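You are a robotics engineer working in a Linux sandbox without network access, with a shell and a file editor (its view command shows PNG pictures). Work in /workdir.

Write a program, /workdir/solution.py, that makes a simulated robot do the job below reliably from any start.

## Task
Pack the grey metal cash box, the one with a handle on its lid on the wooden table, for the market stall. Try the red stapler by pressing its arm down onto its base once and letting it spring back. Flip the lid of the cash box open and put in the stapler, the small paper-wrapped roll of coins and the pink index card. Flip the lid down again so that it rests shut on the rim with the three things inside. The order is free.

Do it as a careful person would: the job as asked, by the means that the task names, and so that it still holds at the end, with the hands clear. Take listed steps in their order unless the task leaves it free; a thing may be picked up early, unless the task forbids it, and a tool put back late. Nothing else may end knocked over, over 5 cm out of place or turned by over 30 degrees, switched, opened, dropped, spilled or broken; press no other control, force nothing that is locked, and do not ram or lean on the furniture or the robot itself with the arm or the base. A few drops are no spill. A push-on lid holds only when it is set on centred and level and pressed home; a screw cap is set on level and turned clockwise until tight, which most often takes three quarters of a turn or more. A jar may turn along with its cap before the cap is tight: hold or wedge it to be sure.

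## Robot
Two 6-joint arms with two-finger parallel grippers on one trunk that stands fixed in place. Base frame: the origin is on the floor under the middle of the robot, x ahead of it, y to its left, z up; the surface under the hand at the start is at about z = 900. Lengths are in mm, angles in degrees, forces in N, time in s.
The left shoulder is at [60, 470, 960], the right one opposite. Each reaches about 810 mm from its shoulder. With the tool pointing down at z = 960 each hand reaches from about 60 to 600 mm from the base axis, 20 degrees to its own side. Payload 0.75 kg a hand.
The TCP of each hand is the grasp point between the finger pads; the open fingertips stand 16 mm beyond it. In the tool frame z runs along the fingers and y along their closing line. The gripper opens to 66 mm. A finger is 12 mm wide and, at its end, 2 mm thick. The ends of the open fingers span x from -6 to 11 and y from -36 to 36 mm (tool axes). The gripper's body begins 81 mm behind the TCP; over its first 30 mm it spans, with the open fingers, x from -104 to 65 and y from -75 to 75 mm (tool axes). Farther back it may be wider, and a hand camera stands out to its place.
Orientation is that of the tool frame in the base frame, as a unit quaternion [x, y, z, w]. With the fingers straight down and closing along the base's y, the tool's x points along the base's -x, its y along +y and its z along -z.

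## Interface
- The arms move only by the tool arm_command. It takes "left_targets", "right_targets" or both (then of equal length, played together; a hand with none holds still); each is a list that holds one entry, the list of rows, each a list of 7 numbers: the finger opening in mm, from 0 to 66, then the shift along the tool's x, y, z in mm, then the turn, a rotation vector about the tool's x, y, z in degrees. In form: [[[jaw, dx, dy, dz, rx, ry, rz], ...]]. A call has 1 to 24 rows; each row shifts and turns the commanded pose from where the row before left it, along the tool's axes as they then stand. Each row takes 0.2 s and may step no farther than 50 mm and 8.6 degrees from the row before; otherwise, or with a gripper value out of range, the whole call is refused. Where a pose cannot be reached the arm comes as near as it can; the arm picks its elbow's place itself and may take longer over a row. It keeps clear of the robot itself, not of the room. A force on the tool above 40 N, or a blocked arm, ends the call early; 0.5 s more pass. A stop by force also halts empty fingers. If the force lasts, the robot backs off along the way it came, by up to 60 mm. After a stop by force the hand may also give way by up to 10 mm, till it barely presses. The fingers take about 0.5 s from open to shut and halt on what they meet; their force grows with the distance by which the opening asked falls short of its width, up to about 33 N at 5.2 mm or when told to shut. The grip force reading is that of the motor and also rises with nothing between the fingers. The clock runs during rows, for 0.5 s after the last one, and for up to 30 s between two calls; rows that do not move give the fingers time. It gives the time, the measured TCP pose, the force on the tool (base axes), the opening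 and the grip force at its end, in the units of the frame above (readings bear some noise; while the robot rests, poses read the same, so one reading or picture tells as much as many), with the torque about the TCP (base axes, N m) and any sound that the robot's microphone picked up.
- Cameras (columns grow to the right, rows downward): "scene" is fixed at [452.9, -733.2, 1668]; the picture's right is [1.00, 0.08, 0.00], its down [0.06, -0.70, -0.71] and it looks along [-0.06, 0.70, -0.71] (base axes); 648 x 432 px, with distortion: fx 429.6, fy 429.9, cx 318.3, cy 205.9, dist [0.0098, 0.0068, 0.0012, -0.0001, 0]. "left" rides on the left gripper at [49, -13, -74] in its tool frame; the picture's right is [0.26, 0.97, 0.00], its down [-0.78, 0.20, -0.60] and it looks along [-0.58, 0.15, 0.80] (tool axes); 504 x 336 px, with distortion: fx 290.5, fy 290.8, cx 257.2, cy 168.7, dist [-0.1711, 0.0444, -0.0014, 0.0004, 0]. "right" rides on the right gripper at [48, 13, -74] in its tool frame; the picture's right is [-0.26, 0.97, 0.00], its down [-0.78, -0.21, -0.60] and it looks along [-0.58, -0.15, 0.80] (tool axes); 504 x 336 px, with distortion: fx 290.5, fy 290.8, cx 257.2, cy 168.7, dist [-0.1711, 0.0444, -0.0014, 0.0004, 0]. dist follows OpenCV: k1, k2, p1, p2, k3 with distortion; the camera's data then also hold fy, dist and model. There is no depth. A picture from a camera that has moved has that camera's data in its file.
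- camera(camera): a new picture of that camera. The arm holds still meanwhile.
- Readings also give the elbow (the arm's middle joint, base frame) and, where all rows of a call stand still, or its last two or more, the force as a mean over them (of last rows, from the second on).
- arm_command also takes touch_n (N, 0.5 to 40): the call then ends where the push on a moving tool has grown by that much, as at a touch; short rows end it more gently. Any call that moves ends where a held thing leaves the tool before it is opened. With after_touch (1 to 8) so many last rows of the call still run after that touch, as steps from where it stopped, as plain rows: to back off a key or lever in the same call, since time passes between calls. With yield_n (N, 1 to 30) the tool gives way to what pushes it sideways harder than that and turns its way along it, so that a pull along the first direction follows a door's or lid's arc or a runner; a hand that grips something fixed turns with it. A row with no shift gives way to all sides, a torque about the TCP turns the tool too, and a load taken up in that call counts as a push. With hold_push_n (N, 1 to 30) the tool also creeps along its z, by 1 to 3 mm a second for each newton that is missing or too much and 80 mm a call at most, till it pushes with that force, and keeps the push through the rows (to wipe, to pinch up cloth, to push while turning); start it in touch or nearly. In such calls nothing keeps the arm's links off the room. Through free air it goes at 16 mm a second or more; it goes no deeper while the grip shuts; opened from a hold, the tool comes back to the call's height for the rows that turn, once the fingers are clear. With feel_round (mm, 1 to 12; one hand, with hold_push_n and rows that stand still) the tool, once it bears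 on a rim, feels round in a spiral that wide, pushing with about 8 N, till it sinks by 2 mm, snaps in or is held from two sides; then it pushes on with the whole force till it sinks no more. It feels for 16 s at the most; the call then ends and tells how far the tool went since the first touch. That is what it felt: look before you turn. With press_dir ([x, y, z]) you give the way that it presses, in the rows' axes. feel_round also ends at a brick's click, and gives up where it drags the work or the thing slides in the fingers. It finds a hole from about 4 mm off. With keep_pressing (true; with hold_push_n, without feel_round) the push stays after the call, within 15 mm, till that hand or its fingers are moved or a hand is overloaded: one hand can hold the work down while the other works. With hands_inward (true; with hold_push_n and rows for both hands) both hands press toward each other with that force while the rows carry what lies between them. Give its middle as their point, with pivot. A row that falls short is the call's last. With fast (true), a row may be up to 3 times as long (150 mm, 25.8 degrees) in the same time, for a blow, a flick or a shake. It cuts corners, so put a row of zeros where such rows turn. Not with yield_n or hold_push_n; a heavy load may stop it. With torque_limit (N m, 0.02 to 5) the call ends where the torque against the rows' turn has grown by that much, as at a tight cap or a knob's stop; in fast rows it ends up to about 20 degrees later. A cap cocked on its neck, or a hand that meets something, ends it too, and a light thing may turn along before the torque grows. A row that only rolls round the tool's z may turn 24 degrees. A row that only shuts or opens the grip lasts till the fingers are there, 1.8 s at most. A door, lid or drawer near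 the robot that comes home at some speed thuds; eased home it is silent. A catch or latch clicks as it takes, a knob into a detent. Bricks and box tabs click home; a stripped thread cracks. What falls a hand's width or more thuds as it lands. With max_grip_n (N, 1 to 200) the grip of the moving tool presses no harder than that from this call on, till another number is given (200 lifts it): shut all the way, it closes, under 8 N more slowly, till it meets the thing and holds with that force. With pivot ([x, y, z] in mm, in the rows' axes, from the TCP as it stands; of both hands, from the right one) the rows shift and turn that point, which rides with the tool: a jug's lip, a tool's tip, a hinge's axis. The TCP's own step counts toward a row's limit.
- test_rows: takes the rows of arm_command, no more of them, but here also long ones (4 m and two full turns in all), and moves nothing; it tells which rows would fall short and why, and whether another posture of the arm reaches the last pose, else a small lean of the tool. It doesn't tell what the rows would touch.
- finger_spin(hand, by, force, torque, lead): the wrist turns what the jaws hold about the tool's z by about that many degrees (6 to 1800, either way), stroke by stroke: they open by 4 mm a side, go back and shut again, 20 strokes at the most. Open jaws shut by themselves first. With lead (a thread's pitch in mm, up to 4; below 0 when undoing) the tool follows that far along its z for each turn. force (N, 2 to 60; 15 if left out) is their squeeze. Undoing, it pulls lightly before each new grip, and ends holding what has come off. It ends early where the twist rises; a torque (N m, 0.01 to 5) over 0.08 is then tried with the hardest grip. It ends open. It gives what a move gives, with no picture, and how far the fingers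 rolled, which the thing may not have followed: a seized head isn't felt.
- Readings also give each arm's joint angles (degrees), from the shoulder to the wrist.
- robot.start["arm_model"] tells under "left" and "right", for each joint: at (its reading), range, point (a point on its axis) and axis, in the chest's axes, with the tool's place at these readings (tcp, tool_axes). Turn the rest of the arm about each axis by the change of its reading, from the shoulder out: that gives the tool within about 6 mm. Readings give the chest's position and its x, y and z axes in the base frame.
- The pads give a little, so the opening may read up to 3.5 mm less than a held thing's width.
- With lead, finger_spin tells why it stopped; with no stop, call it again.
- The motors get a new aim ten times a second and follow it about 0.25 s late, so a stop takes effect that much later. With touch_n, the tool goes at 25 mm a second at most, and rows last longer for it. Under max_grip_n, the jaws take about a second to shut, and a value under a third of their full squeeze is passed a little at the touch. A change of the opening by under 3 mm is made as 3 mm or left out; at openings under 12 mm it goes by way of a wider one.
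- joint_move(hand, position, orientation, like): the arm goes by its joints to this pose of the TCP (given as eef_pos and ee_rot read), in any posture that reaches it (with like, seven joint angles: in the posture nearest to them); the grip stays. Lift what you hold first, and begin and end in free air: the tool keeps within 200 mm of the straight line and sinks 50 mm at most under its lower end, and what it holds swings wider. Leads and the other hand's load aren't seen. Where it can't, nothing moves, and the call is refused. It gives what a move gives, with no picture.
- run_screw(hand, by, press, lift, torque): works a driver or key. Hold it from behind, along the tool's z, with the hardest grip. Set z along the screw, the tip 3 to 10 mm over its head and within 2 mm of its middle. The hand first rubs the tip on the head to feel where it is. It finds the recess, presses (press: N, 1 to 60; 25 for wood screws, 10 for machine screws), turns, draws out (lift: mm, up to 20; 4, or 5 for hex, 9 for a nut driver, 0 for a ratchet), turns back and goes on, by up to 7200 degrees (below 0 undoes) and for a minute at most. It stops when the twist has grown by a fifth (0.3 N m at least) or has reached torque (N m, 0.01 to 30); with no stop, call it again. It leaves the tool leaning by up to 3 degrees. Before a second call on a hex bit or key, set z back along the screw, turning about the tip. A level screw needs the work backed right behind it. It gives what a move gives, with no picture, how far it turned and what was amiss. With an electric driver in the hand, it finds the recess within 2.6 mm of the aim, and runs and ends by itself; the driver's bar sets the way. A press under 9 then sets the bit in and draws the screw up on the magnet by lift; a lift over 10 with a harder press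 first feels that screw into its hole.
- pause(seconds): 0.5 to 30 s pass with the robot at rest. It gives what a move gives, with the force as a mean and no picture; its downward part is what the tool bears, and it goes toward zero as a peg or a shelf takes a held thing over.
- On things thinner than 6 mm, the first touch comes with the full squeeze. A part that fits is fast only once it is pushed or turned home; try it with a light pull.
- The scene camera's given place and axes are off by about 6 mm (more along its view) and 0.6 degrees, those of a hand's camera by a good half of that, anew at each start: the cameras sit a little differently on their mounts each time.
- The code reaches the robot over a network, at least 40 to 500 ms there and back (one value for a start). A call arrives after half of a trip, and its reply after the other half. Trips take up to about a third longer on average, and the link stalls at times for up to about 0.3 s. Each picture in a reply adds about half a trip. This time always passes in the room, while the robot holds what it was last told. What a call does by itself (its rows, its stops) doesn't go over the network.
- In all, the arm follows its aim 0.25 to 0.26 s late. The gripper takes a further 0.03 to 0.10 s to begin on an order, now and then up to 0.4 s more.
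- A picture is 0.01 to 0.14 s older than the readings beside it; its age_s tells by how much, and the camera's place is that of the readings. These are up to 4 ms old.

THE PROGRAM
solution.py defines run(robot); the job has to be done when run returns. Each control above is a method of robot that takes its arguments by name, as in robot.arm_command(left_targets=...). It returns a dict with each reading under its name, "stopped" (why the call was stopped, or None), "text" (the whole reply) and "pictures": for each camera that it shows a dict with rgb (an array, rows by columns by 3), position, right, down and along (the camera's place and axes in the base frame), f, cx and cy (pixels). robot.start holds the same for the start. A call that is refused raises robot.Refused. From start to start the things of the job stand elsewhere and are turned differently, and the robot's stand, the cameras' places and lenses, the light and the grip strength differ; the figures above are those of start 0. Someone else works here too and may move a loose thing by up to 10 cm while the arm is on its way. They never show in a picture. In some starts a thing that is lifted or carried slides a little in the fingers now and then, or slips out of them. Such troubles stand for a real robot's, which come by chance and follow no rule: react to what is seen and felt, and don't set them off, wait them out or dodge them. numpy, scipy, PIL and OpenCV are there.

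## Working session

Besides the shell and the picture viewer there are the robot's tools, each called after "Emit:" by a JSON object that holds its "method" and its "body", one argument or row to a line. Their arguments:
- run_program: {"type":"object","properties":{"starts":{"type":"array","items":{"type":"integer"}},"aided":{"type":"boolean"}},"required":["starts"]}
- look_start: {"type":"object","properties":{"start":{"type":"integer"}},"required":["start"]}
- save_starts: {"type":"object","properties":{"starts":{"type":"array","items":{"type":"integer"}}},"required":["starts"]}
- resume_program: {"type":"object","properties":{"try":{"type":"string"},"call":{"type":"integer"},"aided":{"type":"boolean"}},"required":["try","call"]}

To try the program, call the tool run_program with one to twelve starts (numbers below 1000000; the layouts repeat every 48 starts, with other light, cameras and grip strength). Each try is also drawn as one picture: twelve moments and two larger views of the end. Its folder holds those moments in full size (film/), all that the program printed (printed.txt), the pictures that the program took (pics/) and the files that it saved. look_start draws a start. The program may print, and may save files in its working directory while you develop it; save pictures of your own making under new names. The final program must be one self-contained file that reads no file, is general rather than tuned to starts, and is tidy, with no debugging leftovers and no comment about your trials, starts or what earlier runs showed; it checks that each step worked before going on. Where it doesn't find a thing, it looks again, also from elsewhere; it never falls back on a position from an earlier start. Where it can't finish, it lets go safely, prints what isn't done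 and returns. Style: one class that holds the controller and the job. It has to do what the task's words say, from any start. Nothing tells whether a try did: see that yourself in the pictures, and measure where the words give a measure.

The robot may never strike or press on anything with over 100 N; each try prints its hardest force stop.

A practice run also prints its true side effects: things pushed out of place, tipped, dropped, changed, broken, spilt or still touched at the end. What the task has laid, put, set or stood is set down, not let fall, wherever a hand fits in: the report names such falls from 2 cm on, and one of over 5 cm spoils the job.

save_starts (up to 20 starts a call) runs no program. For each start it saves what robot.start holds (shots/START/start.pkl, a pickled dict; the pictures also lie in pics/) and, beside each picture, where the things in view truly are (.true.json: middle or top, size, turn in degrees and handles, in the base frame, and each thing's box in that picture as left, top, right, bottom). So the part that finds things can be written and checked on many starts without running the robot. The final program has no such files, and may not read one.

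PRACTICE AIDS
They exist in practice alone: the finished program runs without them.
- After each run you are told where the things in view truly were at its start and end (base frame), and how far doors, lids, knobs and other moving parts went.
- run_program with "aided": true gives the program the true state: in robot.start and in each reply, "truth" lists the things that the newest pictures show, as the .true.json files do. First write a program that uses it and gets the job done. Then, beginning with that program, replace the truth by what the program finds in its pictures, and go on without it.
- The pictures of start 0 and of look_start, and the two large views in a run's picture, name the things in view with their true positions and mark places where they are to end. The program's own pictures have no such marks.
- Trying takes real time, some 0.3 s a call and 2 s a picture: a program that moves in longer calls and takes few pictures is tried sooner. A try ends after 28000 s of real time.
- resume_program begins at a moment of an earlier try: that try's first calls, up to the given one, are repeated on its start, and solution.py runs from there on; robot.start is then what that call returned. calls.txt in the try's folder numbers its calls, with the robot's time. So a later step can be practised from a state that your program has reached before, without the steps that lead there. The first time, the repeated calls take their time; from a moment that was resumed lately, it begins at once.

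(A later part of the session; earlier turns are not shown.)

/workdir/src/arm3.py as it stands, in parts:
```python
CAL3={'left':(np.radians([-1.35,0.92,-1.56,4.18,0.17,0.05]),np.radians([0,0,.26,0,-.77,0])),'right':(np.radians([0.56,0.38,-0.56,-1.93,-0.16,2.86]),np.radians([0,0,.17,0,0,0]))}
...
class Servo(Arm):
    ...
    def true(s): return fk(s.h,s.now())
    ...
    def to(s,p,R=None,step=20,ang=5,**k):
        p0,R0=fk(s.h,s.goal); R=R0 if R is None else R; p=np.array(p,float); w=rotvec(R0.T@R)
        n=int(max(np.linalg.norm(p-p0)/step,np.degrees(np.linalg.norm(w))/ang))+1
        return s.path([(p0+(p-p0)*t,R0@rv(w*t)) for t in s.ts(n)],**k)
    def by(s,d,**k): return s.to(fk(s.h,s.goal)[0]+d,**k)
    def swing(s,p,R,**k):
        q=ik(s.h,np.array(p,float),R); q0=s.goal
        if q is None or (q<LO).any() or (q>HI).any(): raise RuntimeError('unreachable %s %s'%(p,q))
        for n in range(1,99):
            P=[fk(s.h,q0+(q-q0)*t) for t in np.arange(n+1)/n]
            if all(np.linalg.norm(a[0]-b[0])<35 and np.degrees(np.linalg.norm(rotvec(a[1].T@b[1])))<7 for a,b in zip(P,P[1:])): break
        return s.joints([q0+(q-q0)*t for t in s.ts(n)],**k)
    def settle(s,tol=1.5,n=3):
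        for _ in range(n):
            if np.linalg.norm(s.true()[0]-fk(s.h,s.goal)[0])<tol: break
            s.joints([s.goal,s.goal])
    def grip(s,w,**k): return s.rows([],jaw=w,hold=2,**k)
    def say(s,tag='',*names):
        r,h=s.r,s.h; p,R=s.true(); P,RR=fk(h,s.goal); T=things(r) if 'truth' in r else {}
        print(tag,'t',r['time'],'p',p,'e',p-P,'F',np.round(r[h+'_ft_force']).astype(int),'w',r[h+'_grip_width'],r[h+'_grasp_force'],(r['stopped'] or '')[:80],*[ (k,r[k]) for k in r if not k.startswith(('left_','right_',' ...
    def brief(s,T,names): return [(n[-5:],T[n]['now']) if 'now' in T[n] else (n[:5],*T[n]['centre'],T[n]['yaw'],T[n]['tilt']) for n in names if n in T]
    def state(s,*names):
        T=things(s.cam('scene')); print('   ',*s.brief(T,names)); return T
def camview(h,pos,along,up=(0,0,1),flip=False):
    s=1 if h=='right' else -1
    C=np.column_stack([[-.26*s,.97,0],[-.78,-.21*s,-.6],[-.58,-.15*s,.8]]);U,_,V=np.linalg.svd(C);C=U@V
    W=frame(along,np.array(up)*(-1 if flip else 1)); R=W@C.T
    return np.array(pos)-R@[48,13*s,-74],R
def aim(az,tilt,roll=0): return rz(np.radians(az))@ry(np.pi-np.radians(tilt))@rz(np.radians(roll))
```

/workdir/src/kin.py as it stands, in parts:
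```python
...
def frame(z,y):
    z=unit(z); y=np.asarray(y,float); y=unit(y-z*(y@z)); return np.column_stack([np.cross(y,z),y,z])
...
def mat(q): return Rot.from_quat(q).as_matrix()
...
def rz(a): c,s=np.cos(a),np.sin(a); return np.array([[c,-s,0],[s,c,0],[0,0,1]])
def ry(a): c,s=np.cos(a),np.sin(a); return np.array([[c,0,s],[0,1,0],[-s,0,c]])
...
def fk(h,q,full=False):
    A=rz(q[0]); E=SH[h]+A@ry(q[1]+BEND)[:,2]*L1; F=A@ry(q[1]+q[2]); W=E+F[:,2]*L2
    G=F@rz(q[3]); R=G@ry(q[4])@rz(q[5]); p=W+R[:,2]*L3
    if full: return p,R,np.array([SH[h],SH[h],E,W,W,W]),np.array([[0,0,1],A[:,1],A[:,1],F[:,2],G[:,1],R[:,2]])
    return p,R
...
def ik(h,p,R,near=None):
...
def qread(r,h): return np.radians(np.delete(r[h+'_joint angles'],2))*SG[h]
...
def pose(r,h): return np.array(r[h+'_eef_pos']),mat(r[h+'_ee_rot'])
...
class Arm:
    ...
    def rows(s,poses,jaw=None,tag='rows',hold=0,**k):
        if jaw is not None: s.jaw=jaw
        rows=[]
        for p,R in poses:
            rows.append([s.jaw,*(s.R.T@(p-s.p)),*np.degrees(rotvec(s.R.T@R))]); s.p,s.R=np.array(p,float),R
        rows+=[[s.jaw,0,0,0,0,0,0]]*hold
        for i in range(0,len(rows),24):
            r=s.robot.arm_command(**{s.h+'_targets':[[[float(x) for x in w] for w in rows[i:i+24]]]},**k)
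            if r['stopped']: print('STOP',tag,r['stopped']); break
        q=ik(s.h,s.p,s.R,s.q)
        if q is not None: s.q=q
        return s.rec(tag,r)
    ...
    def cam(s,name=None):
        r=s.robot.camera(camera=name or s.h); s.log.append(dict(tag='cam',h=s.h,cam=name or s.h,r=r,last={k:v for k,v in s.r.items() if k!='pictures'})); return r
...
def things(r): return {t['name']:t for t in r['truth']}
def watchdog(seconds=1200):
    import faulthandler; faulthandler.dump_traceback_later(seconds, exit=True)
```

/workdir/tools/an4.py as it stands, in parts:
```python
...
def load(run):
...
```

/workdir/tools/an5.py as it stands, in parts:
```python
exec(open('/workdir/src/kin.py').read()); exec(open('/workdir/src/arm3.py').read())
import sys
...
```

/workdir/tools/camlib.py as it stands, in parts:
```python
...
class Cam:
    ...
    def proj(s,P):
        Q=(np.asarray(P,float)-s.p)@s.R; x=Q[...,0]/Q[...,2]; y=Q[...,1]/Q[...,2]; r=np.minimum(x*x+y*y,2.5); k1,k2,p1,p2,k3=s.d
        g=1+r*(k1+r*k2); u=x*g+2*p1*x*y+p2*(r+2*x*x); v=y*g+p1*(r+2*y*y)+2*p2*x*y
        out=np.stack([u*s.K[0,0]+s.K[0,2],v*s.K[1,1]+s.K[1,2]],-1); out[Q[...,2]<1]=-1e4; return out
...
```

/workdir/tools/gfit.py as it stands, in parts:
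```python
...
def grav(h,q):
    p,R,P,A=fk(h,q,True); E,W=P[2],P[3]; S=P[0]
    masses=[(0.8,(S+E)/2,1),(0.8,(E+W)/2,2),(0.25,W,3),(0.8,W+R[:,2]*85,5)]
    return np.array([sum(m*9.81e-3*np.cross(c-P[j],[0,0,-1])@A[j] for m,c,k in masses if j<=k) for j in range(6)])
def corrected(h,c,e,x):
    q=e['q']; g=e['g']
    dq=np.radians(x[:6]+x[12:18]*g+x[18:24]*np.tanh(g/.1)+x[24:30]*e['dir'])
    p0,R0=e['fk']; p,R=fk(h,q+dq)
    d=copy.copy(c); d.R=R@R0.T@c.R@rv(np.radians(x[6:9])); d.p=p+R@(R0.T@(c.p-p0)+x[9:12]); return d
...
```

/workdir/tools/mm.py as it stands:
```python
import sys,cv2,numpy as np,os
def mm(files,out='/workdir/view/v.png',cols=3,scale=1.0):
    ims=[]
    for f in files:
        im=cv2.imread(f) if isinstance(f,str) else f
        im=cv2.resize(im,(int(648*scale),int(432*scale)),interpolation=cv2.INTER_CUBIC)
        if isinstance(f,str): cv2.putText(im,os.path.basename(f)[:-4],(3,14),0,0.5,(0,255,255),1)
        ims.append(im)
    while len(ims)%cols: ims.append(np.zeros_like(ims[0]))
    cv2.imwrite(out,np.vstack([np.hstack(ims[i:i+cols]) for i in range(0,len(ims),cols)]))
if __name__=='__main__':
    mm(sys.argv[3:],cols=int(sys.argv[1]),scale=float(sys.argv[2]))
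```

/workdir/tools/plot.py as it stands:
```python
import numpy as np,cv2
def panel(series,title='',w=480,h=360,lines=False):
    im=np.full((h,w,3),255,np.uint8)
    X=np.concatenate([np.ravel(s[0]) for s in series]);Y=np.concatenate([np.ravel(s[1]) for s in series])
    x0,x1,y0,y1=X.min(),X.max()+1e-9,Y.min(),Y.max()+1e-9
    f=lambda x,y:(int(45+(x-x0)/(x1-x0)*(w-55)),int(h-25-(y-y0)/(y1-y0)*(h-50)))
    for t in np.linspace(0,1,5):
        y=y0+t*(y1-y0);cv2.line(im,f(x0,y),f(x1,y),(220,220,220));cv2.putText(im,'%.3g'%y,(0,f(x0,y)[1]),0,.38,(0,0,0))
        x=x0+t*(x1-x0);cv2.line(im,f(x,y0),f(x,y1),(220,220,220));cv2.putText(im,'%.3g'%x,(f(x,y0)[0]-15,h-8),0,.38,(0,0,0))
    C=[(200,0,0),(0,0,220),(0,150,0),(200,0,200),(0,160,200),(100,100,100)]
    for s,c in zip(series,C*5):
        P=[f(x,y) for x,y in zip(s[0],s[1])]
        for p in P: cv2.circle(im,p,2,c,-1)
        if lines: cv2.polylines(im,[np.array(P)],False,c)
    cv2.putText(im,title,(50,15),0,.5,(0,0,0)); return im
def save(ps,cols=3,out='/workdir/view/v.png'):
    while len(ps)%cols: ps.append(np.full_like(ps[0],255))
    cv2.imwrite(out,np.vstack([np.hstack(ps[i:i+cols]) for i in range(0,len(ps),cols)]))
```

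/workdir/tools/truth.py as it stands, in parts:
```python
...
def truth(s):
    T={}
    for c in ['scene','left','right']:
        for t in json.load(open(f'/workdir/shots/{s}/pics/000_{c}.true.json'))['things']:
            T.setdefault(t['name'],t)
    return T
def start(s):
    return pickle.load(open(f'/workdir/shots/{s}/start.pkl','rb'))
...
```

```bash
cd /workdir
sed -i "s/and k not in('time','stopped','text','truth','pictures')\],\*s.brief/and k not in('time','stopped','text','truth','pictures') and not k.startswith('stop')],*s.brief/; s/\[:80\]/[:60]/" src/arm3.py
python3 - <<'EOF'
s=open('/workdir/src/kin.py').read()
s=s.replace("if r['stopped']: print('STOP',tag,r['stopped']); break","if r['stopped']:\n                if 'measured one' in r['stopped']: s.p,s.R=pose(r,s.h)\n                break")
open('/workdir/src/kin.py','w').write(s)
EOF
cat > exp/e8.py <<'EOF'
def run(robot):
    watchdog(2000)
    log=[]; L=('cash box lid','cash box'); K='coin roll'; C='index card'; S='stapler'
    try:
        A=Servo(robot,'right',log,CAL3['right']); B=Servo(robot,'left',log,CAL3['left'])
        for pos,al in (([470,-200,1130],[.4,.5,-1]),([430,-80,1080],[1,0,-.5]),([520,-150,1150],[.1,.2,-1])):
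            A.swing(*camview('right',pos,al,up=(-1,-.5,1)if al[2]<-.9 else (0,0,1))); A.cam()
        A.cam('scene')
        # coin
        R=aim(0,25); g=np.array([449,-129,912.5])-R[:,2]*11; R=R@rz(np.pi/2)
        A.swing(g-R[:,2]*70,R,jaw=34); A.to(g-R[:,2]*20); A.settle(); A.to(g,step=8); A.say('at coin',K); A.grip(0); A.say('grip',K)
        A.by([-10,0,80]); A.say('lift',K); R2=aim(10,25,90); A.to([560,-150,1010],R2); A.to([560,-150,935]); A.say('in',K)
        for i in range(4): A.by([0,0,-4],learn=False); A.say('down',K)
        A.grip(36); A.say('open',K); A.by([-20,0,100]); A.say('out',K); A.swing([300,-400,1160],mat([0,1,0,0])); A.state(K,C)
        # card
        T=things(A.r); c=np.array(T[C]['centre'],float); R=frame([0,0,-1],rz(np.radians(118))[:,0])
        B.swing(c+[20,10,120],R,jaw=44); B.to(c+[20,10,25]); B.settle(); B.by([0,0,-14],learn=False,step=4); B.say('press')
        B.to([382,200,911],frame([0,0,-1],rz(np.radians(100))[:,0]),learn=False,step=8); B.say('drag',C); B.by([0,0,120]); B.say('up',C)
        T=things(B.r); c=np.array(T[C]['centre'],float); a=rz(np.radians(T[C]['yaw']))[:,0]; tip=c-a*(63.5-20); R=aim(-5,70,-90); print(tip)
        sg=np.sign(R[2,1]); g=tip-16*R[:,2]+sg*R[:,1]*8
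        B.swing(g+[-40,0,120],aim(-5,50,-90),jaw=30); B.to(g-R[:,2]*45,R); B.settle(); B.say('pre',C); B.cam(); B.cam('scene')
        B.to(g,step=8); B.say('at',C); B.grip(0); B.say('pinch',C); B.cam(); B.cam('scene')
        B.by([-10,0,30],step=8); B.say('lift',C); B.by([0,0,110]); B.say('lift',C); T=B.state(C); p,R=B.true(); o=R.T@(np.array(T[C]['centre'])-p); print('in hand',o); B.cam()
        R2=aim(-62,55,-90); B.to(np.array([567,-70,1040])-R2@o,R2); B.say('over',C); B.cam('scene')
        for z in (975,955,947,941,936):
            B.to(np.array([567,-70,z])-R2@o); B.say('lower',C)
        B.cam('scene'); B.grip(12); B.say('open',C); B.by(-R2[:,2]*12); B.say('back',C); B.by(-R2[:,2]*25); B.say('back',C); B.by([0,0,120]); B.say('out',C)
        # stapler
        R=frame([.1,0,-1],rz(np.radians(-2))[:,1]); g=np.array([422,93,935.])
        B.swing(g+[0,0,110],R,jaw=56); B.cam('scene'); B.to(g+[0,0,25]); B.settle(); B.to(g); B.grip(0); B.say('grip',S,'stapler arm'); B.by([0,0,40]); B.say('lift',S,'stapler arm'); B.cam(); B.cam('scene')
        R2=rz(np.radians(-40))@R; B.to([400,40,975],R2); B.to([400,40,941]); B.say('low',S); B.by([0,0,-8],learn=False,step=4); B.say('low',S); B.grip(56); B.by([0,0,100]); B.say('left',S,'stapler arm')
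        B.swing([300,470,1160],mat([0,1,0,0])); B.state(S,C,K)
        # shut
        T=B.state(*L); piv=np.array(T['cash box lid']['pivot'],float); piv[1]-=22
        def hook(th,rad,up,el,az=10,jaw=40):
            R=aim(az,90-el,-90); tip=piv+ry(np.radians(th))@[-rad,0,up]
            s=np.sign(R[2,1]); return tip-16*R[:,2]+s*R[:,1]*jaw/2,R
        A.swing(*hook(105,150,-60,15),jaw=40); A.settle(); A.cam(); A.cam('scene'); A.to(*hook(105,150,13,15)); A.say('in',*L); A.grip(0); A.say('pinch',*L)
        for th in (98,90,80,70):
            A.to(*hook(th,171,13,max(th-90,-8),jaw=0),learn=False); A.say('pull%d'%th,*L)
        A.to(*hook(68,160,8,0,jaw=30),jaw=30,learn=False); A.say('loose',*L)
        for th,rad,up in ((55,158,0),(30,158,-3),(12,160,-3),(5,166,-3),(2.5,170,-3)):
            A.to(*hook(th,rad,up,25,jaw=50),jaw=50,learn=False); A.say('down%d'%th,*L)
        A.to(*hook(1,180,-3,25,jaw=50),learn=False,step=4); A.say('off',*L); A.by([-40,0,20]); A.say('off',*L); A.by([0,0,100]); A.cam('scene')
    finally:
        pickle.dump(log,open('log.pkl','wb'))
EOF
cat src/kin.py src/arm3.py exp/e8.py > solution.py; python3 -c "
exec(open('solution.py').read())
def t(h,p,R):
    q=ik(h,np.array(p,float),R); print(h,np.array(p),None if q is None else np.degrees(q))
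for pos,al in (([470,-200,1130],[.4,.5,-1]),([430,-80,1080],[1,0,-.5]),([520,-150,1150],[.1,.2,-1])): t('right',*camview('right',pos,al,up=(-1,-.5,1)if al[2]<-.9 else (0,0,1)))
t('right',[445,-129,922],aim(0,25,90));t('right',[560,-150,1010],aim(10,25,90));t('right',[560,-150,920],aim(10,25,90))
t('left',[400,247,1020],frame([0,0,-1],rz(np.radians(118))[:,0]))
t('left',[270,190,1030],aim(-5,50,-90));t('left',[265,190,930],aim(-5,70,-90));t('left',[545,-25,1070],aim(-62,55,-90));t('left',[545,-25,970],aim(-62,55,-90))
t('right',[690,-102,1130],aim(10,75,-90));t('right',[590,-102,1115],aim(10,98,-90))
"
```

```text
right [ 504.1 -162.8 1056.5] [ 42.8   6.7 102.  -60.3  26.2 -92.7]
right [ 507.7  -80.4 1036.3] [ 47.5  39.   39.6 -19.6  83.1  31.8]
right [ 532.7 -131.  1063.8] [  38.4   16.1   79.6  -12.7   39.2 -164.8]
right [ 445 -129  922] [ 48.6  23.5  87.6 -23.1  54.  149.8]
right [ 560 -150 1010] [ 36.2  33.9  53.1 -11.4  70.6 117.9]
right [ 560 -150  920] [ 36.2  35.9  67.  -13.2  55.1 121.7]
left [ 400  247 1020] [-33.3   9.3  85.8   0.   84.9 -61.3]
left [ 270  190 1030] [-77.8 -12.7 123.7  54.7  63.8 173.8]
left [265 190 930] [-86.1   7.7 139.   86.   68.5 125.6]
left [ 545  -25 1070] [-40.7  40.4  42.9 -24.4  46.3 -60. ]
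left [545 -25 970] [-40.7  41.6  59.9 -36.   30.5 -45.3]
right [ 690 -102 1130] [ 37.2  46.3  32.5 -46.5  37.6 -42.6]
right [ 590 -102 1115] [  44.9   28.    83.4 -127.    45.1   41.3]
```

```bash
cd /workdir && sed -i 's/aim(-5,70,-90)/aim(-5,70,90)/; s/aim(-5,50,-90)/aim(-5,50,90)/; s/aim(-62,55,-90)/aim(-62,55,90)/; s/piv\[1\]-=22/piv[1]-=75/; s/(5,166,-3),(2.5,170,-3)/(5,162,-3),(2.5,165,-3)/' exp/e8.py && cat src/kin.py src/arm3.py exp/e8.py > solution.py && python3 -m py_compile solution.py
```

```text
(no output)
```

Emit:
{"method": "resume_program", "body": {
  "try": "011_start3",
  "call": 99,
  "aided": true
}}

```text
start 3: the program ran to its end; ended at 335 s after 99 calls; force stops 1, the hardest at 40 N; side effects: none; picture: runs/012_start3/film.png
truly, at the start (base frame, mm): stapler arm middle [422.0, 94.0, 941.0], turned to -0.0 degrees (shut 0.0, open 9.0); cash box lid middle [558.0, -80.0, 976.0], turned to -0.0 degrees (shut 0.0, open 105.0); stapler middle [421.0, 94.0, 916.0], turned -3.0 degrees; cash box middle [560.0, -80.0, 926.0], turned -90.0 degrees; coin roll middle [449.0, -129.0, 912.0], turned -90.0 degrees; index card middle [460.0, 256.0, 901.0], turned 44.0 degrees; rubber stamp middle [400.0, -330.0, 939.0], turned 90.0 degrees; postal scale tare button middle [384.0, -615.0, 919.0], slid to -0.0 (shut 0.0, open 2.0); postal scale middle [470.0, -560.0, 909.0], turned -90.0 degrees; microwave door middle [56.0, -658.0, 1001.0], turned to 0.0 degrees (shut 0.0, open 100.0); outgoing parcel middle [500.0, -800.0, 934.0], turned 90.0 degrees
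truly, at the end (base frame, mm): stapler arm middle [398.0, 39.0, 941.0], turned to -0.0 degrees (shut 0.0, open 9.0); cash box lid middle [562.0, -82.0, 976.0], turned to -0.0 degrees (shut 0.0, open 105.0); stapler middle [397.0, 40.0, 916.0], turned -42.0 degrees; cash box middle [564.0, -82.0, 926.0], turned -90.0 degrees; rubber stamp middle [400.0, -330.0, 939.0], turned 90.0 degrees; badge press ram middle [755.0, -260.0, 1046.0], slid to -0.0 (shut 0.0, open 75.0); badge press middle [800.0, -260.0, 995.0], turned -90.0 degrees
truly, parts that move: stapler arm turns from 0 (shut) to 9 (open) degrees: -0 at the start, -0 to -0 on the way, -0 at the end; cash box lid turns from 0 (shut) to 105 (open) degrees: -0 at the start, -0 to 105 on the way, -0 at the end; postal scale tare button slides from 0 (shut) to 2 (open) mm: -0 at the start, -0 to -0 on the way, -0 at the end; microwave door turns from 0 (shut) to 100 (open) degrees: 0 at the start, 0 to 0 on the way, 0 at the end; badge press ram slides from 0 (shut) to 75 (open) mm: -0 at the start, -0 to -0 on the way, -0 at the end; badge press hand lever turns from 0 (shut) to 85 (open) degrees: -0 at the start, -0 to -0 on the way, -0 at the end; binding punch punch lever turns from 0 (shut) to 70 (open) degrees: -0 at the start, -0 to -0 on the way, -0 at the end
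1.8  0.4 -6. ] F [ 6 -6  4] w 31.6 26.7  ('stapl', 398.0, 40.0, 918.0, -42.0, 1)
low t 290.6 p [397.8  39.7 932.3] e [-2.2 -0.3 -0.7] F [ 12 -14  13] w 31.6 27.4  ('stapl', 397.0, 40.0, 916.0, -42.0, 0)
left t 294.5 p [ 400.6   40.6 1037.8] e [0.6 0.6 4.8] F [-20  23 -14] w 55.8 0.1  ('stapl', 397.0, 40.0, 916.0, -42.0, 0) ('r arm', -0.0)
    ('stapl', 397.0, 40.0, 916.0, -42.0, 0) ('index', 565.0, -62.0, 905.0, -30.0, 0) ('coin ', 566.0, -148.0, 916.0, -80.0, 0)
    ('x lid', 105.0) ('cash ', 564.0, -79.0, 926.0, -90.0, 0)
in t 309.1 p [ 691.8 -153.2 1121.3] e [0.6 1.6 2.3] F [-21 -14  -5] w 40.3 0.1  ('x lid', 105.0) ('cash ', 564.0, -79.0, 926.0, -90.0, 0)
pinch t 310.6 p [ 692.8 -151.4 1112.9] e [ 1.6  3.4 -6. ] F [1 2 1] w 4.7 26.7  ('x lid', 103.5) ('cash ', 570.0, -80.0, 926.0, -88.0, 0)
pull98 t 312.4 p [ 670.7 -152.5 1117. ] e [-0.4  3.2 -6.7] F [19 14 -3] w 4.3 27.3  ('x lid', 95.7) ('cash ', 570.0, -80.0, 926.0, -88.0, 0)
pull90 t 314.1 p [ 647.5 -152.6 1117.2] e [ 0.3  3.2 -7.8] F [20 13 -3] w 4.3 27.2  ('x lid', 87.9) ('cash ', 570.0, -80.0, 926.0, -88.0, 0)
pull80 t 315.9 p [ 618.6 -153.5 1113.6] e [ 1.1  2.3 -8.9] F [18 13 -4] w 4.0 27.3  ('x lid', 77.8) ('cash ', 570.0, -80.0, 926.0, -88.0, 0)
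pull70 t 317.6 p [ 591.6 -154.4 1106.7] e [  3.5   1.4 -10.2] F [22 14 -7] w 2.8 27.5  ('x lid', 68.2) ('cash ', 570.0, -80.0, 926.0, -88.0, 0)
loose t 319.4 p [ 582.6 -154.5 1112. ] e [ 0.9  1.3 -8.3] F [ -1  -1 -12] w 30.4 0.4  ('x lid', 59.5) ('cash ', 570.0, -80.0, 926.0, -88.0, 0)
down55 t 321.9 p [ 555.8 -153.8 1103.8] e [ 0.3 -0.1 -9. ] F [  1  -2 -12] w 50.8 0.9  ('x lid', 50.0) ('cash ', 569.0, -81.0, 926.0, -89.0, 0)
down30 t 323.9 p [ 511.3 -154.1 1050.8] e [ 3.5 -0.4 -9. ] F [18 15 -5] w 50.8 1.0  ('x lid', 26.2) ('cash ', 568.0, -81.0, 927.0, -89.0, 0)
down12 t 325.8 p [ 490.2 -154.2 1015.1] e [ 1.2 -0.5  1.3] F [4 2 3] w 50.8 0.7  ('x lid', 13.0) ('cash ', 564.0, -82.0, 926.0, -90.0, 0)
down5 t 327.1 p [ 485.9 -154.6  994.4] e [ 1.4 -0.9 -0.1] F [4 1 3] w 50.8 0.6  ('x lid', 5.8) ('cash ', 564.0, -82.0, 926.0, -90.0, 0)
down2 t 328.3 p [ 482.2 -154.3  987.8] e [ 1.1 -0.6  0.2] F [4 3 4] w 50.8 0.9  ('x lid', 3.2) ('cash ', 564.0, -82.0, 926.0, -90.0, 0)
off t 330.4 p [ 467.5 -153.6  985.4] e [1.4 0.1 1.8] F [11 12 -4] w 50.5 0.1  ('heard', 'click') ('x lid', -0.0) ('cash ', 564.0, -82.0, 926.0, -90.0, 0)
off t 332.2 p [ 428.4 -152.  1004.6] e [2.3 1.7 1.1] F [11 11 -4] w 50.5 0.0  ('x lid', -0.0) ('cash ', 564.0, -82.0, 926.0, -90.0, 0)
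```

```bash
cd /workdir && head -38 runs/012_start3/printed.txt | cut -c1-170; ls runs/012_start3/pics | grep png | tr '\n' ' '; cd runs/012_start3/pics; python3 /workdir/tools/mm.py 3 0.8 $(ls *_right.png *_left.png | sort | tail -8) $(ls *scene.png | tail -4 | head -1)
```

```text
at coin t 186.7 p [ 444.3 -128.8  922.7] e [-0.   0.2  0.2] F [1 5 7] w 33.8 0.2  ('coin ', 449.0, -129.0, 912.0, -90.0, 0)
grip t 188.2 p [ 444.8 -128.4  921.9] e [ 0.5  0.6 -0.6] F [1 2 6] w 23.2 26.9  ('coin ', 451.0, -129.0, 913.0, -91.0, 3)
lift t 190.4 p [ 432.6 -130.3  994.6] e [-1.8 -1.3 -7.9] F [  0  -1 -12] w 23.2 27.3  ('coin ', 438.0, -131.0, 985.0, -91.0, 4)
in t 195.2 p [ 558.1 -150.3  931.2] e [-1.9 -0.3 -3.8] F [5 2 4] w 23.2 26.9  ('coin ', 564.0, -149.0, 923.0, -80.0, 3)
down t 196.4 p [ 558.2 -150.3  927.6] e [-1.8 -0.3 -3.4] F [4 3 4] w 23.2 26.4  ('coin ', 565.0, -149.0, 920.0, -80.0, 3)
down t 197.7 p [ 558.9 -149.5  924.9] e [-1.1  0.5 -2.1] F [5 3 7] w 23.2 26.8  ('coin ', 565.0, -149.0, 917.0, -80.0, 3)
down t 199.0 p [ 559.8 -149.   924.8] e [-0.2  1.   1.8] F [0 0 6] w 23.2 27.2  ('coin ', 566.0, -148.0, 917.0, -80.0, 2)
down t 200.2 p [ 560.5 -148.4  924.4] e [0.5 1.6 5.4] F [ 1  2 10] w 23.2 26.7  ('coin ', 567.0, -147.0, 917.0, -80.0, 2)
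open t 202.5 p [ 560.7 -148.6  924.5] e [0.7 1.4 5.5] F [4 1 0] w 36.3 0.1  ('coin ', 566.0, -148.0, 916.0, -80.0, 0)
out t 205.2 p [ 541.8 -150.8 1021.2] e [ 1.8 -0.8  2.2] F [-2 -1 -9] w 36.3 0.0  ('coin ', 566.0, -148.0, 916.0, -80.0, 0)
    ('coin ', 566.0, -148.0, 916.0, -80.0, 0) ('index', 381.0, 237.0, 901.0, 28.0, 0)
press t 221.1 p [401.9 246.1 915.5] e [ 0.9 -0.9  3.5] F [ 2  1 12] w 44.3 1.2 
drag t 223.8 p [384.  201.8 915.6] e [2.  1.8 4.6] F [-10  10   3] w 44.3 0.6  ('index', 368.0, 201.0, 901.0, 22.0, 0)
up t 226.4 p [ 382.3  199.  1026.8] e [ 0.3 -1.  -4.2] F [-1 -1 -8] w 44.0 0.0  ('index', 368.0, 201.0, 901.0, 22.0, 0)
[327.7 184.7 901. ]
pre t 235.1 p [273.5 190.2 928.8] e [ 0.2  0.8 -0.6] F [ 1 -3  5] w 30.1 0.1  ('index', 368.0, 201.0, 901.0, 22.0, 0)
at t 238.6 p [313.3 185.8 914.5] e [-2.1  0.   0.6] F [-5 11  5] w 30.1 0.1  ('index', 373.0, 201.0, 901.0, 21.0, 0)
pinch t 240.1 p [314.2 184.  915.2] e [-1.2 -1.8  1.3] F [-4  8  7] w 3.1 26.7  ('index', 377.0, 200.0, 907.0, 21.0, 6)
lift t 243.2 p [304.  184.9 944.8] e [-1.4 -0.9  0.8] F [  0   1 -11] w 1.2 27.0  ('index', 366.0, 201.0, 924.0, 23.0, 19)
lift t 245.7 p [ 306.3  187.5 1053.5] e [ 0.9  1.8 -0.5] F [  3  -1 -10] w 1.2 26.8  ('index', 369.0, 203.0, 1033.0, 24.0, 19)
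    ('index', 369.0, 203.0, 1033.0, 24.0, 19)
in hand [20.   1.6 64.7]
over t 251.2 p [ 525.8  -29.4 1072.5] e [ 1.8  2.4 -3.3] F [-22  17  -8] w 1.2 26.9  ('index', 566.0, -67.0, 1043.0, -30.0, 34)
lower t 254.0 p [ 527.2  -28.4 1005.9] e [ 3.2  3.4 -5. ] F [ 4 -2  5] w 1.2 27.2  ('index', 568.0, -66.0, 976.0, -30.0, 34)
lower t 255.3 p [525.5 -30.9 987.4] e [ 1.5  0.9 -3.4] F [ 4 -2  7] w 1.2 26.8  ('index', 566.0, -69.0, 958.0, -31.0, 34)
lower t 256.5 p [524.7 -31.2 982.4] e [ 0.6  0.6 -0.4] F [ 5 -3  7] w 1.2 26.8  ('index', 566.0, -70.0, 954.0, -31.0, 33)
lower t 257.8 p [524.6 -31.3 978.8] e [0.6 0.4 2. ] F [ 4 -3  8] w 1.2 26.7  ('index', 566.0, -71.0, 952.0, -31.0, 31)
lower t 259.1 p [524.4 -30.7 974.3] e [0.4 1.  2.5] F [ 5 -3  9] w 1.6 27.3  ('index', 567.0, -71.0, 949.0, -31.0, 28)
open t 261.1 p [522.  -31.5 968.8] e [-2.   0.3 -3. ] F [ 3 -2  6] w 11.5 0.0  ('index', 566.0, -67.0, 937.0, -26.0, 32)
back t 262.3 p [518.9 -23.2 976.7] e [-0.5 -0.1 -2. ] F [ 18 -17  -4] w 11.5 0.0  ('index', 569.0, -66.0, 937.0, -29.0, 32)
back t 264.0 p [510.2  -4.  992.6] e [ 0.4  1.  -0.4] F [ 18 -13  -2] w 11.5 0.1  ('index', 565.0, -62.0, 905.0, -30.0, 0)
out t 266.7 p [ 510.7   -7.  1110.3] e [ 0.9 -2.  -2.8] F [-20  16 -10] w 11.5 0.1  ('index', 565.0, -62.0, 905.0, -30.0, 0)
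grip t 281.0 p [422.8  94.3 932.8] e [ 0.8  1.3 -2.2] F [ 2 -4 11] w 31.6 27.0  ('stapl', 422.0, 94.0, 916.0, -2.0, 0) ('r arm', -0.0)
lift t 283.1 p [421.8  93.3 975.7] e [-0.2  0.3  0.7] F [  0  -1 -12] w 31.6 27.1  ('stapl', 421.0, 93.0, 958.0, -2.0, 1) ('r arm', -0.0)
low t 288.7 p [398.2  40.4 935. ] e [-1.8  0.4 -6. ] F [ 6 -6  4] w 31.6 26.7  ('stapl', 398.0, 40.0, 918.0, -42.0, 1)
low t 290.6 p [397.8  39.7 932.3] e [-2.2 -0.3 -0.7] F [ 12 -14  13] w 31.6 27.4  ('stapl', 397.0, 40.0, 916.0, -42.0, 0)
left t 294.5 p [ 400.6   40.6 1037.8] e [0.6 0.6 4.8] F [-20  23 -14] w 55.8 0.1  ('stapl', 397.0, 40.0, 916.0, -42.0, 0) ('r arm', -0.0)
    ('stapl', 397.0, 40.0, 916.0, -42.0, 0) ('index', 565.0, -62.0, 905.0, -30.0, 0) ('coin ', 566.0, -148.0, 916.0, -80.0, 0)
132_right.png 135_right.png 139_right.png 140_scene.png 160_scene.png 174_left.png 175_scene.png 178_left.png 179_scene.png 182_scene.png 183_left.png 185_scene.png 191_scene.png 199_scene.png 205_left.png 206_scene.png 214_scene.png 215_scene.png 217_right.png 218_scene.png 235_scene.png 
```

View /workdir/view/v.png

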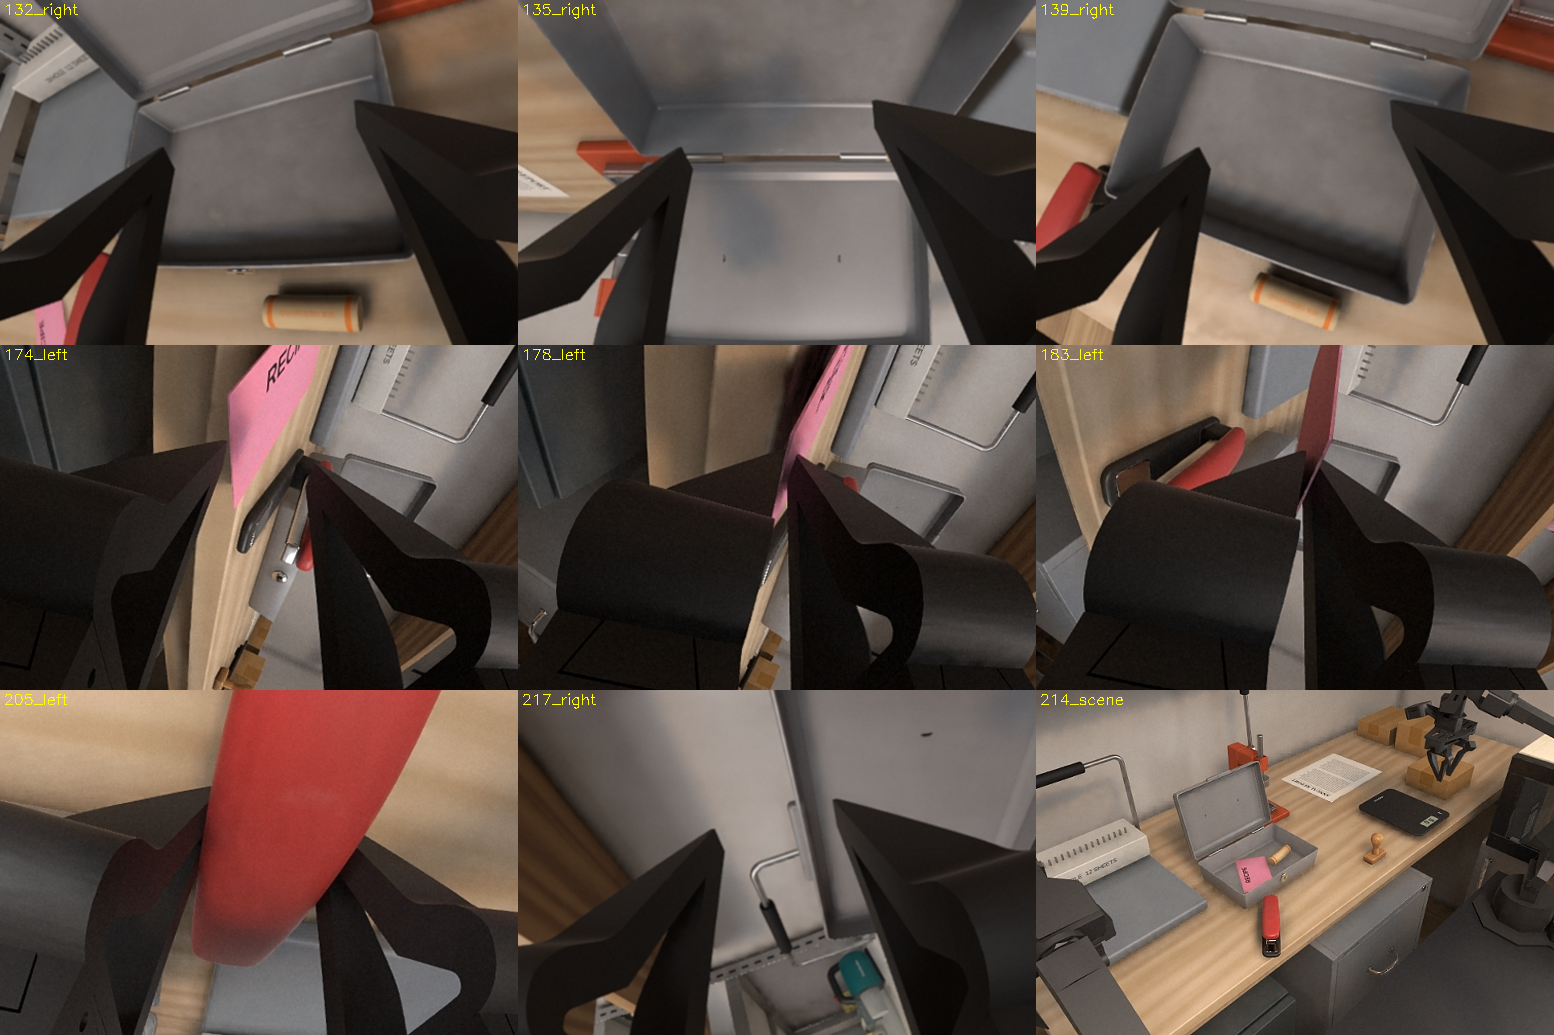

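```bash
cd /workdir
cat > tools/col.py <<'EOF'
from camlib import *
from plot import panel,save
def samp(c,P):
    uv=c.proj(np.array(P,float)).astype(np.float32); return cv2.remap(c.rgb,uv[None,:,0],uv[None,:,1],cv2.INTER_LINEAR)[0].astype(float)
def ch(v): v=np.log(v+6); return np.stack([v[...,0]-v[...,1],v[...,1]-v[...,2],v[...,1]],-1)
D={};tabs=[];ims=[]
for s in range(48):
    T=truth(s);c=Cam(start(s)['pictures']['scene']); e=T['rubber stamp']['centre'][0]-60
    g=np.array([[x,y,900] for x in range(int(e)+10,int(e)+200,10) for y in range(-450,250,10)]); v=ch(samp(c,g)); t=np.median(v[(v[:,0]>.1)&(v[:,1]>.1)],0); tabs.append(t)
    def on(n,L,z): o=T[n]; return np.array([[*l,0] for l in L])@rz(np.radians(o['yaw'])).T+[*o['centre'][:2],z]
    for n,P in dict(card=on('index card',[(x,y) for x in(-50,0,50) for y in(-30,30)],901),stap=on('stapler',[(x,0) for x in(-40,-20,0,20)],950),box=on('cash box',[(x,y) for x in(-80,0,80) for y in(-40,40)],981),coin=on('coin roll',[(x,0) for x in(-20,-10,0,10,20)],916),stamp=on('rubber stamp',[(x,0) for x in(-20,0,20)],915)).items():
        D.setdefault(n,[]).append(np.median(ch(samp(c,P)),0)-t)
    if s%2==0:
        o=T['coin roll']['centre']; u=c.proj(np.array([o],float))[0]; M=np.array([[3,0,120-3*u[0]],[0,3,120-3*u[1]]]); ims.append(cv2.warpAffine(c.rgb[...,::-1],M,(240,240),flags=cv2.INTER_CUBIC))
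np.set_printoptions(precision=2)
print('table',np.percentile(tabs,[0,10,50,90,100],axis=0).T)
for n in D: print(n,np.percentile(D[n],[0,10,50,90,100],axis=0).T)
cv2.imwrite('/workdir/view/v.png',np.vstack([np.hstack(ims[i:i+6]) for i in range(0,24,6)]))
for s in (0,1,2,3,4,5,16,21,25,36,39):
    T=truth(s); print(s,[(n,T[n]['centre']) for n in T if n in('badge press ram','binding punch','rubber stamp','postal scale')])
EOF
cd tools && python3 col.py
```

```text
table [[0.11 0.13 0.15 0.19 0.24]
 [0.11 0.17 0.2  0.24 0.26]
 [4.36 4.78 4.99 5.12 5.21]]
card [[ 0.1   0.13  0.25  0.32  0.33]
 [-0.36 -0.35 -0.29 -0.15 -0.11]
 [-0.22 -0.15 -0.06  0.04  0.79]]
stap [[ 0.21  0.49  0.72  0.78  0.8 ]
 [-0.18 -0.15 -0.13 -0.11 -0.03]
 [-1.48 -0.84 -0.71 -0.41  0.15]]
box [[-0.21 -0.14 -0.12 -0.11 -0.1 ]
 [-0.24 -0.21 -0.2  -0.17 -0.16]
 [-0.39 -0.31 -0.25 -0.14  0.57]]
coin [[-0.04 -0.    0.02  0.06  0.09]
 [-0.06  0.04  0.08  0.11  0.14]
 [-0.44 -0.18  0.06  0.21  0.95]]
stamp [[-0.2  -0.15  0.14  0.2   0.23]
 [-0.23 -0.21  0.15  0.3   0.32]
 [-3.4  -3.16 -0.51 -0.23  0.03]]
0 [('rubber stamp', [350.0, -480.0, 939.0]), ('postal scale', [420.0, -710.0, 909.0]), ('badge press ram', [705.0, -410.0, 1046.0])]
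1 [('rubber stamp', [350.0, -281.0, 939.0]), ('postal scale', [420.0, -610.0, 909.0])]
2 [('postal scale', [470.0, -560.0, 909.0]), ('rubber stamp', [400.0, -217.0, 939.0])]
3 [('rubber stamp', [400.0, -330.0, 939.0]), ('postal scale', [470.0, -560.0, 909.0])]
4 [('rubber stamp', [350.0, -380.0, 939.0]), ('postal scale', [420.0, -610.0, 909.0]), ('badge press ram', [705.0, -310.0, 1046.0])]
5 [('rubber stamp', [450.0, -382.0, 939.0]), ('postal scale', [520.0, -710.0, 909.0])]
16 [('rubber stamp', [350.0, -478.0, 939.0]), ('badge press ram', [705.0, -408.0, 1046.0]), ('postal scale', [420.0, -810.0, 909.0])]
21 [('rubber stamp', [350.0, -481.0, 939.0]), ('badge press ram', [705.0, -411.0, 1046.0]), ('postal scale', [420.0, -810.0, 909.0])]
25 [('rubber stamp', [450.0, -468.0, 939.0])]
36 [('postal scale', [420.0, -610.0, 909.0]), ('rubber stamp', [350.0, -273.0, 939.0])]
39 [('postal scale', [520.0, -560.0, 909.0]), ('rubber stamp', [450.0, -235.0, 939.0])]
```

View /workdir/view/v.png

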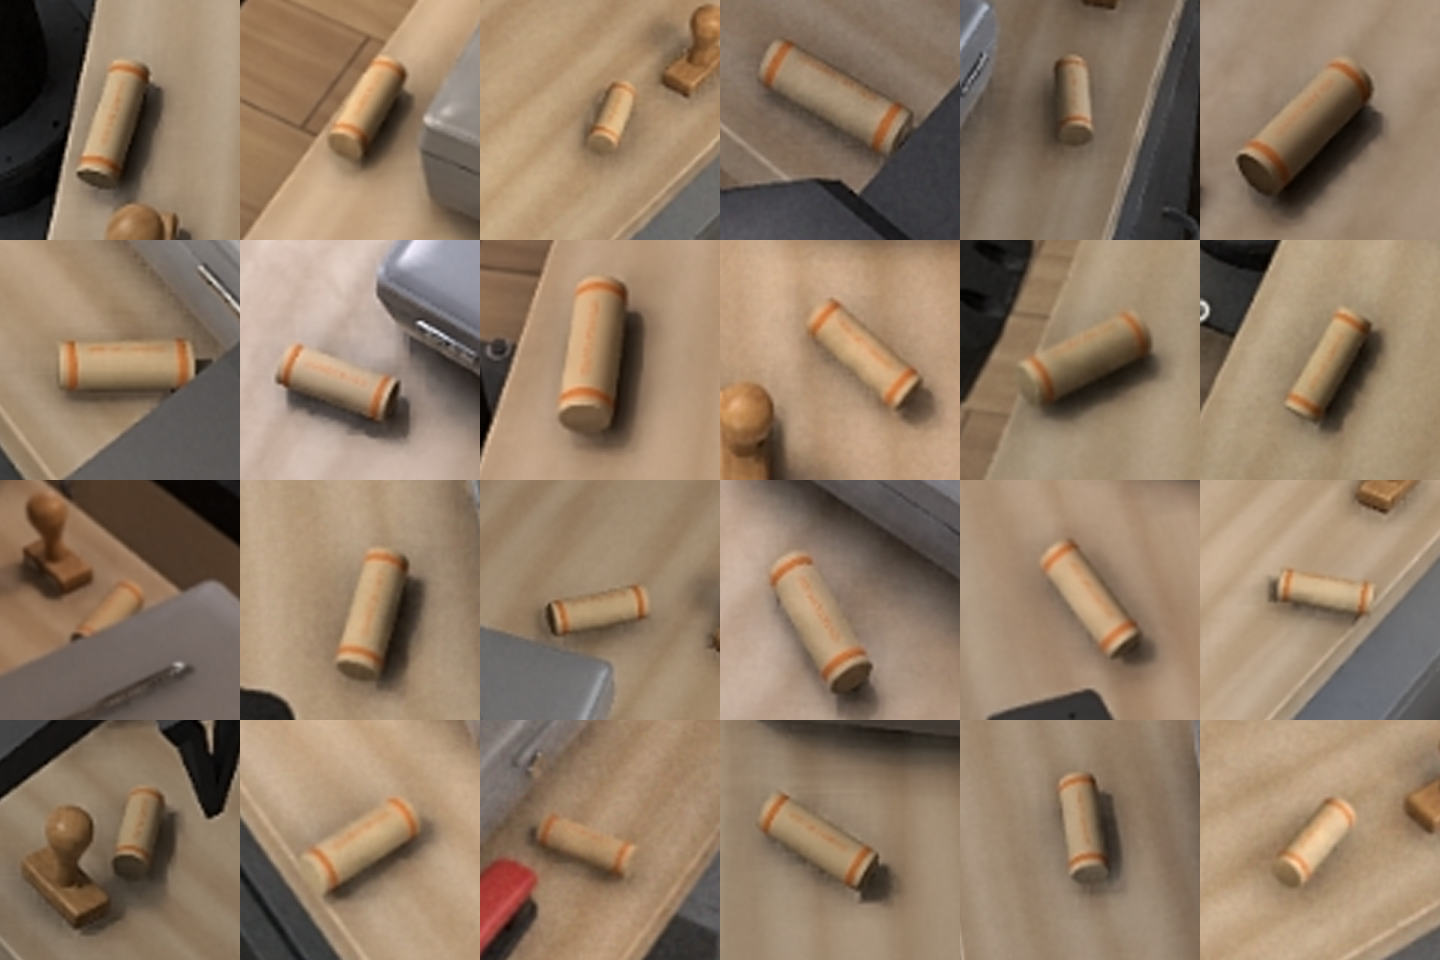

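```bash
cd /workdir && cat > tools/an6.py <<'EOF'
from gfit import *
X,_=pickle.load(open('/workdir/view/g3b.pkl','rb'))
log=pickle.load(open('/workdir/runs/008_start3/log.pkl','rb'))
def balls(jaw):
    B=[]
    for z,w,t in ((14.5,5.5,3),(8,7,5),(0,9,8),(-10,12,12),(-22,16,17),(-36,22,23),(-52,27,28),(-68,27,28)):
        r=t/2; n=int(np.ceil((w-r)/max(r,3)))+1
        B+=[(x,s*(jaw/2+r),z,r) for s in(1,-1) for x in np.linspace(r-w,w-r,n)]
    B+=[(0,y,-97,23) for y in(-58,-29,0,29,58)]
    B+=[(48,y,-88,19) for y in(-14,14)]+[(30,0,-108,24)]
    B+=[(x,y,z,24) for x in(-80,-48) for y in(-14,14) for z in(-112,-138)]
    B+=[(0,0,z,42) for z in(-135,-168,-200)]
    return np.array(B)
ims=[];last=None
for e in log:
    if e['tag']!='cam':
        if e['h']=='right': last=e
    elif e['cam']=='left':
        c=Cam(e['r']['pictures']['left']); e['q']=ik('left',*pose(e['last'],'left'),qread(e['last'],'left')); e['g']=grav('left',e['q']); e['fk']=fk('left',e['q']); e['dir']=np.zeros(6)
        d=corrected('left',c,e,X['left']); q=ik('right',*pose(last['r'],'right'),qread(last['r'],'right')); x=X['right']; p,R=fk('right',q+np.radians(x[:6]+x[12:18]*grav('right',q)))
        k=2; im=cv2.resize(np.clip((c.rgb[...,::-1]/255.)**.6*255,0,255).astype(np.uint8),None,fx=k,fy=k,interpolation=cv2.INTER_CUBIC); m=np.zeros(im.shape[:2],np.uint8)
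        B=balls(last['r']['right_grip_width']); W=B[:,:3]@R.T+p
        for w,r in zip(W,B[:,3]):
            F=frame(w-d.p,[0,0,1]); t=np.arange(16)*np.pi/8; uv=d.proj(w+r*(np.outer(np.cos(t),F[:,0])+np.outer(np.sin(t),F[:,1]))); cv2.fillConvexPoly(m,np.round((uv+.5)*k).astype(np.int32),1)
        cv2.drawContours(im,cv2.findContours(m,cv2.RETR_LIST,cv2.CHAIN_APPROX_NONE)[0],-1,(0,255,0),1)
        u=d.proj((p-R[:,2]*80)[None])[0]*k; ims.append(cv2.getRectSubPix(im,(380,520),(float(u[0]),float(u[1]))))
cv2.imwrite('/workdir/view/v.png',np.hstack(ims[:4]))
EOF
cd tools && python3 an6.py
```

```text
(no output)
```

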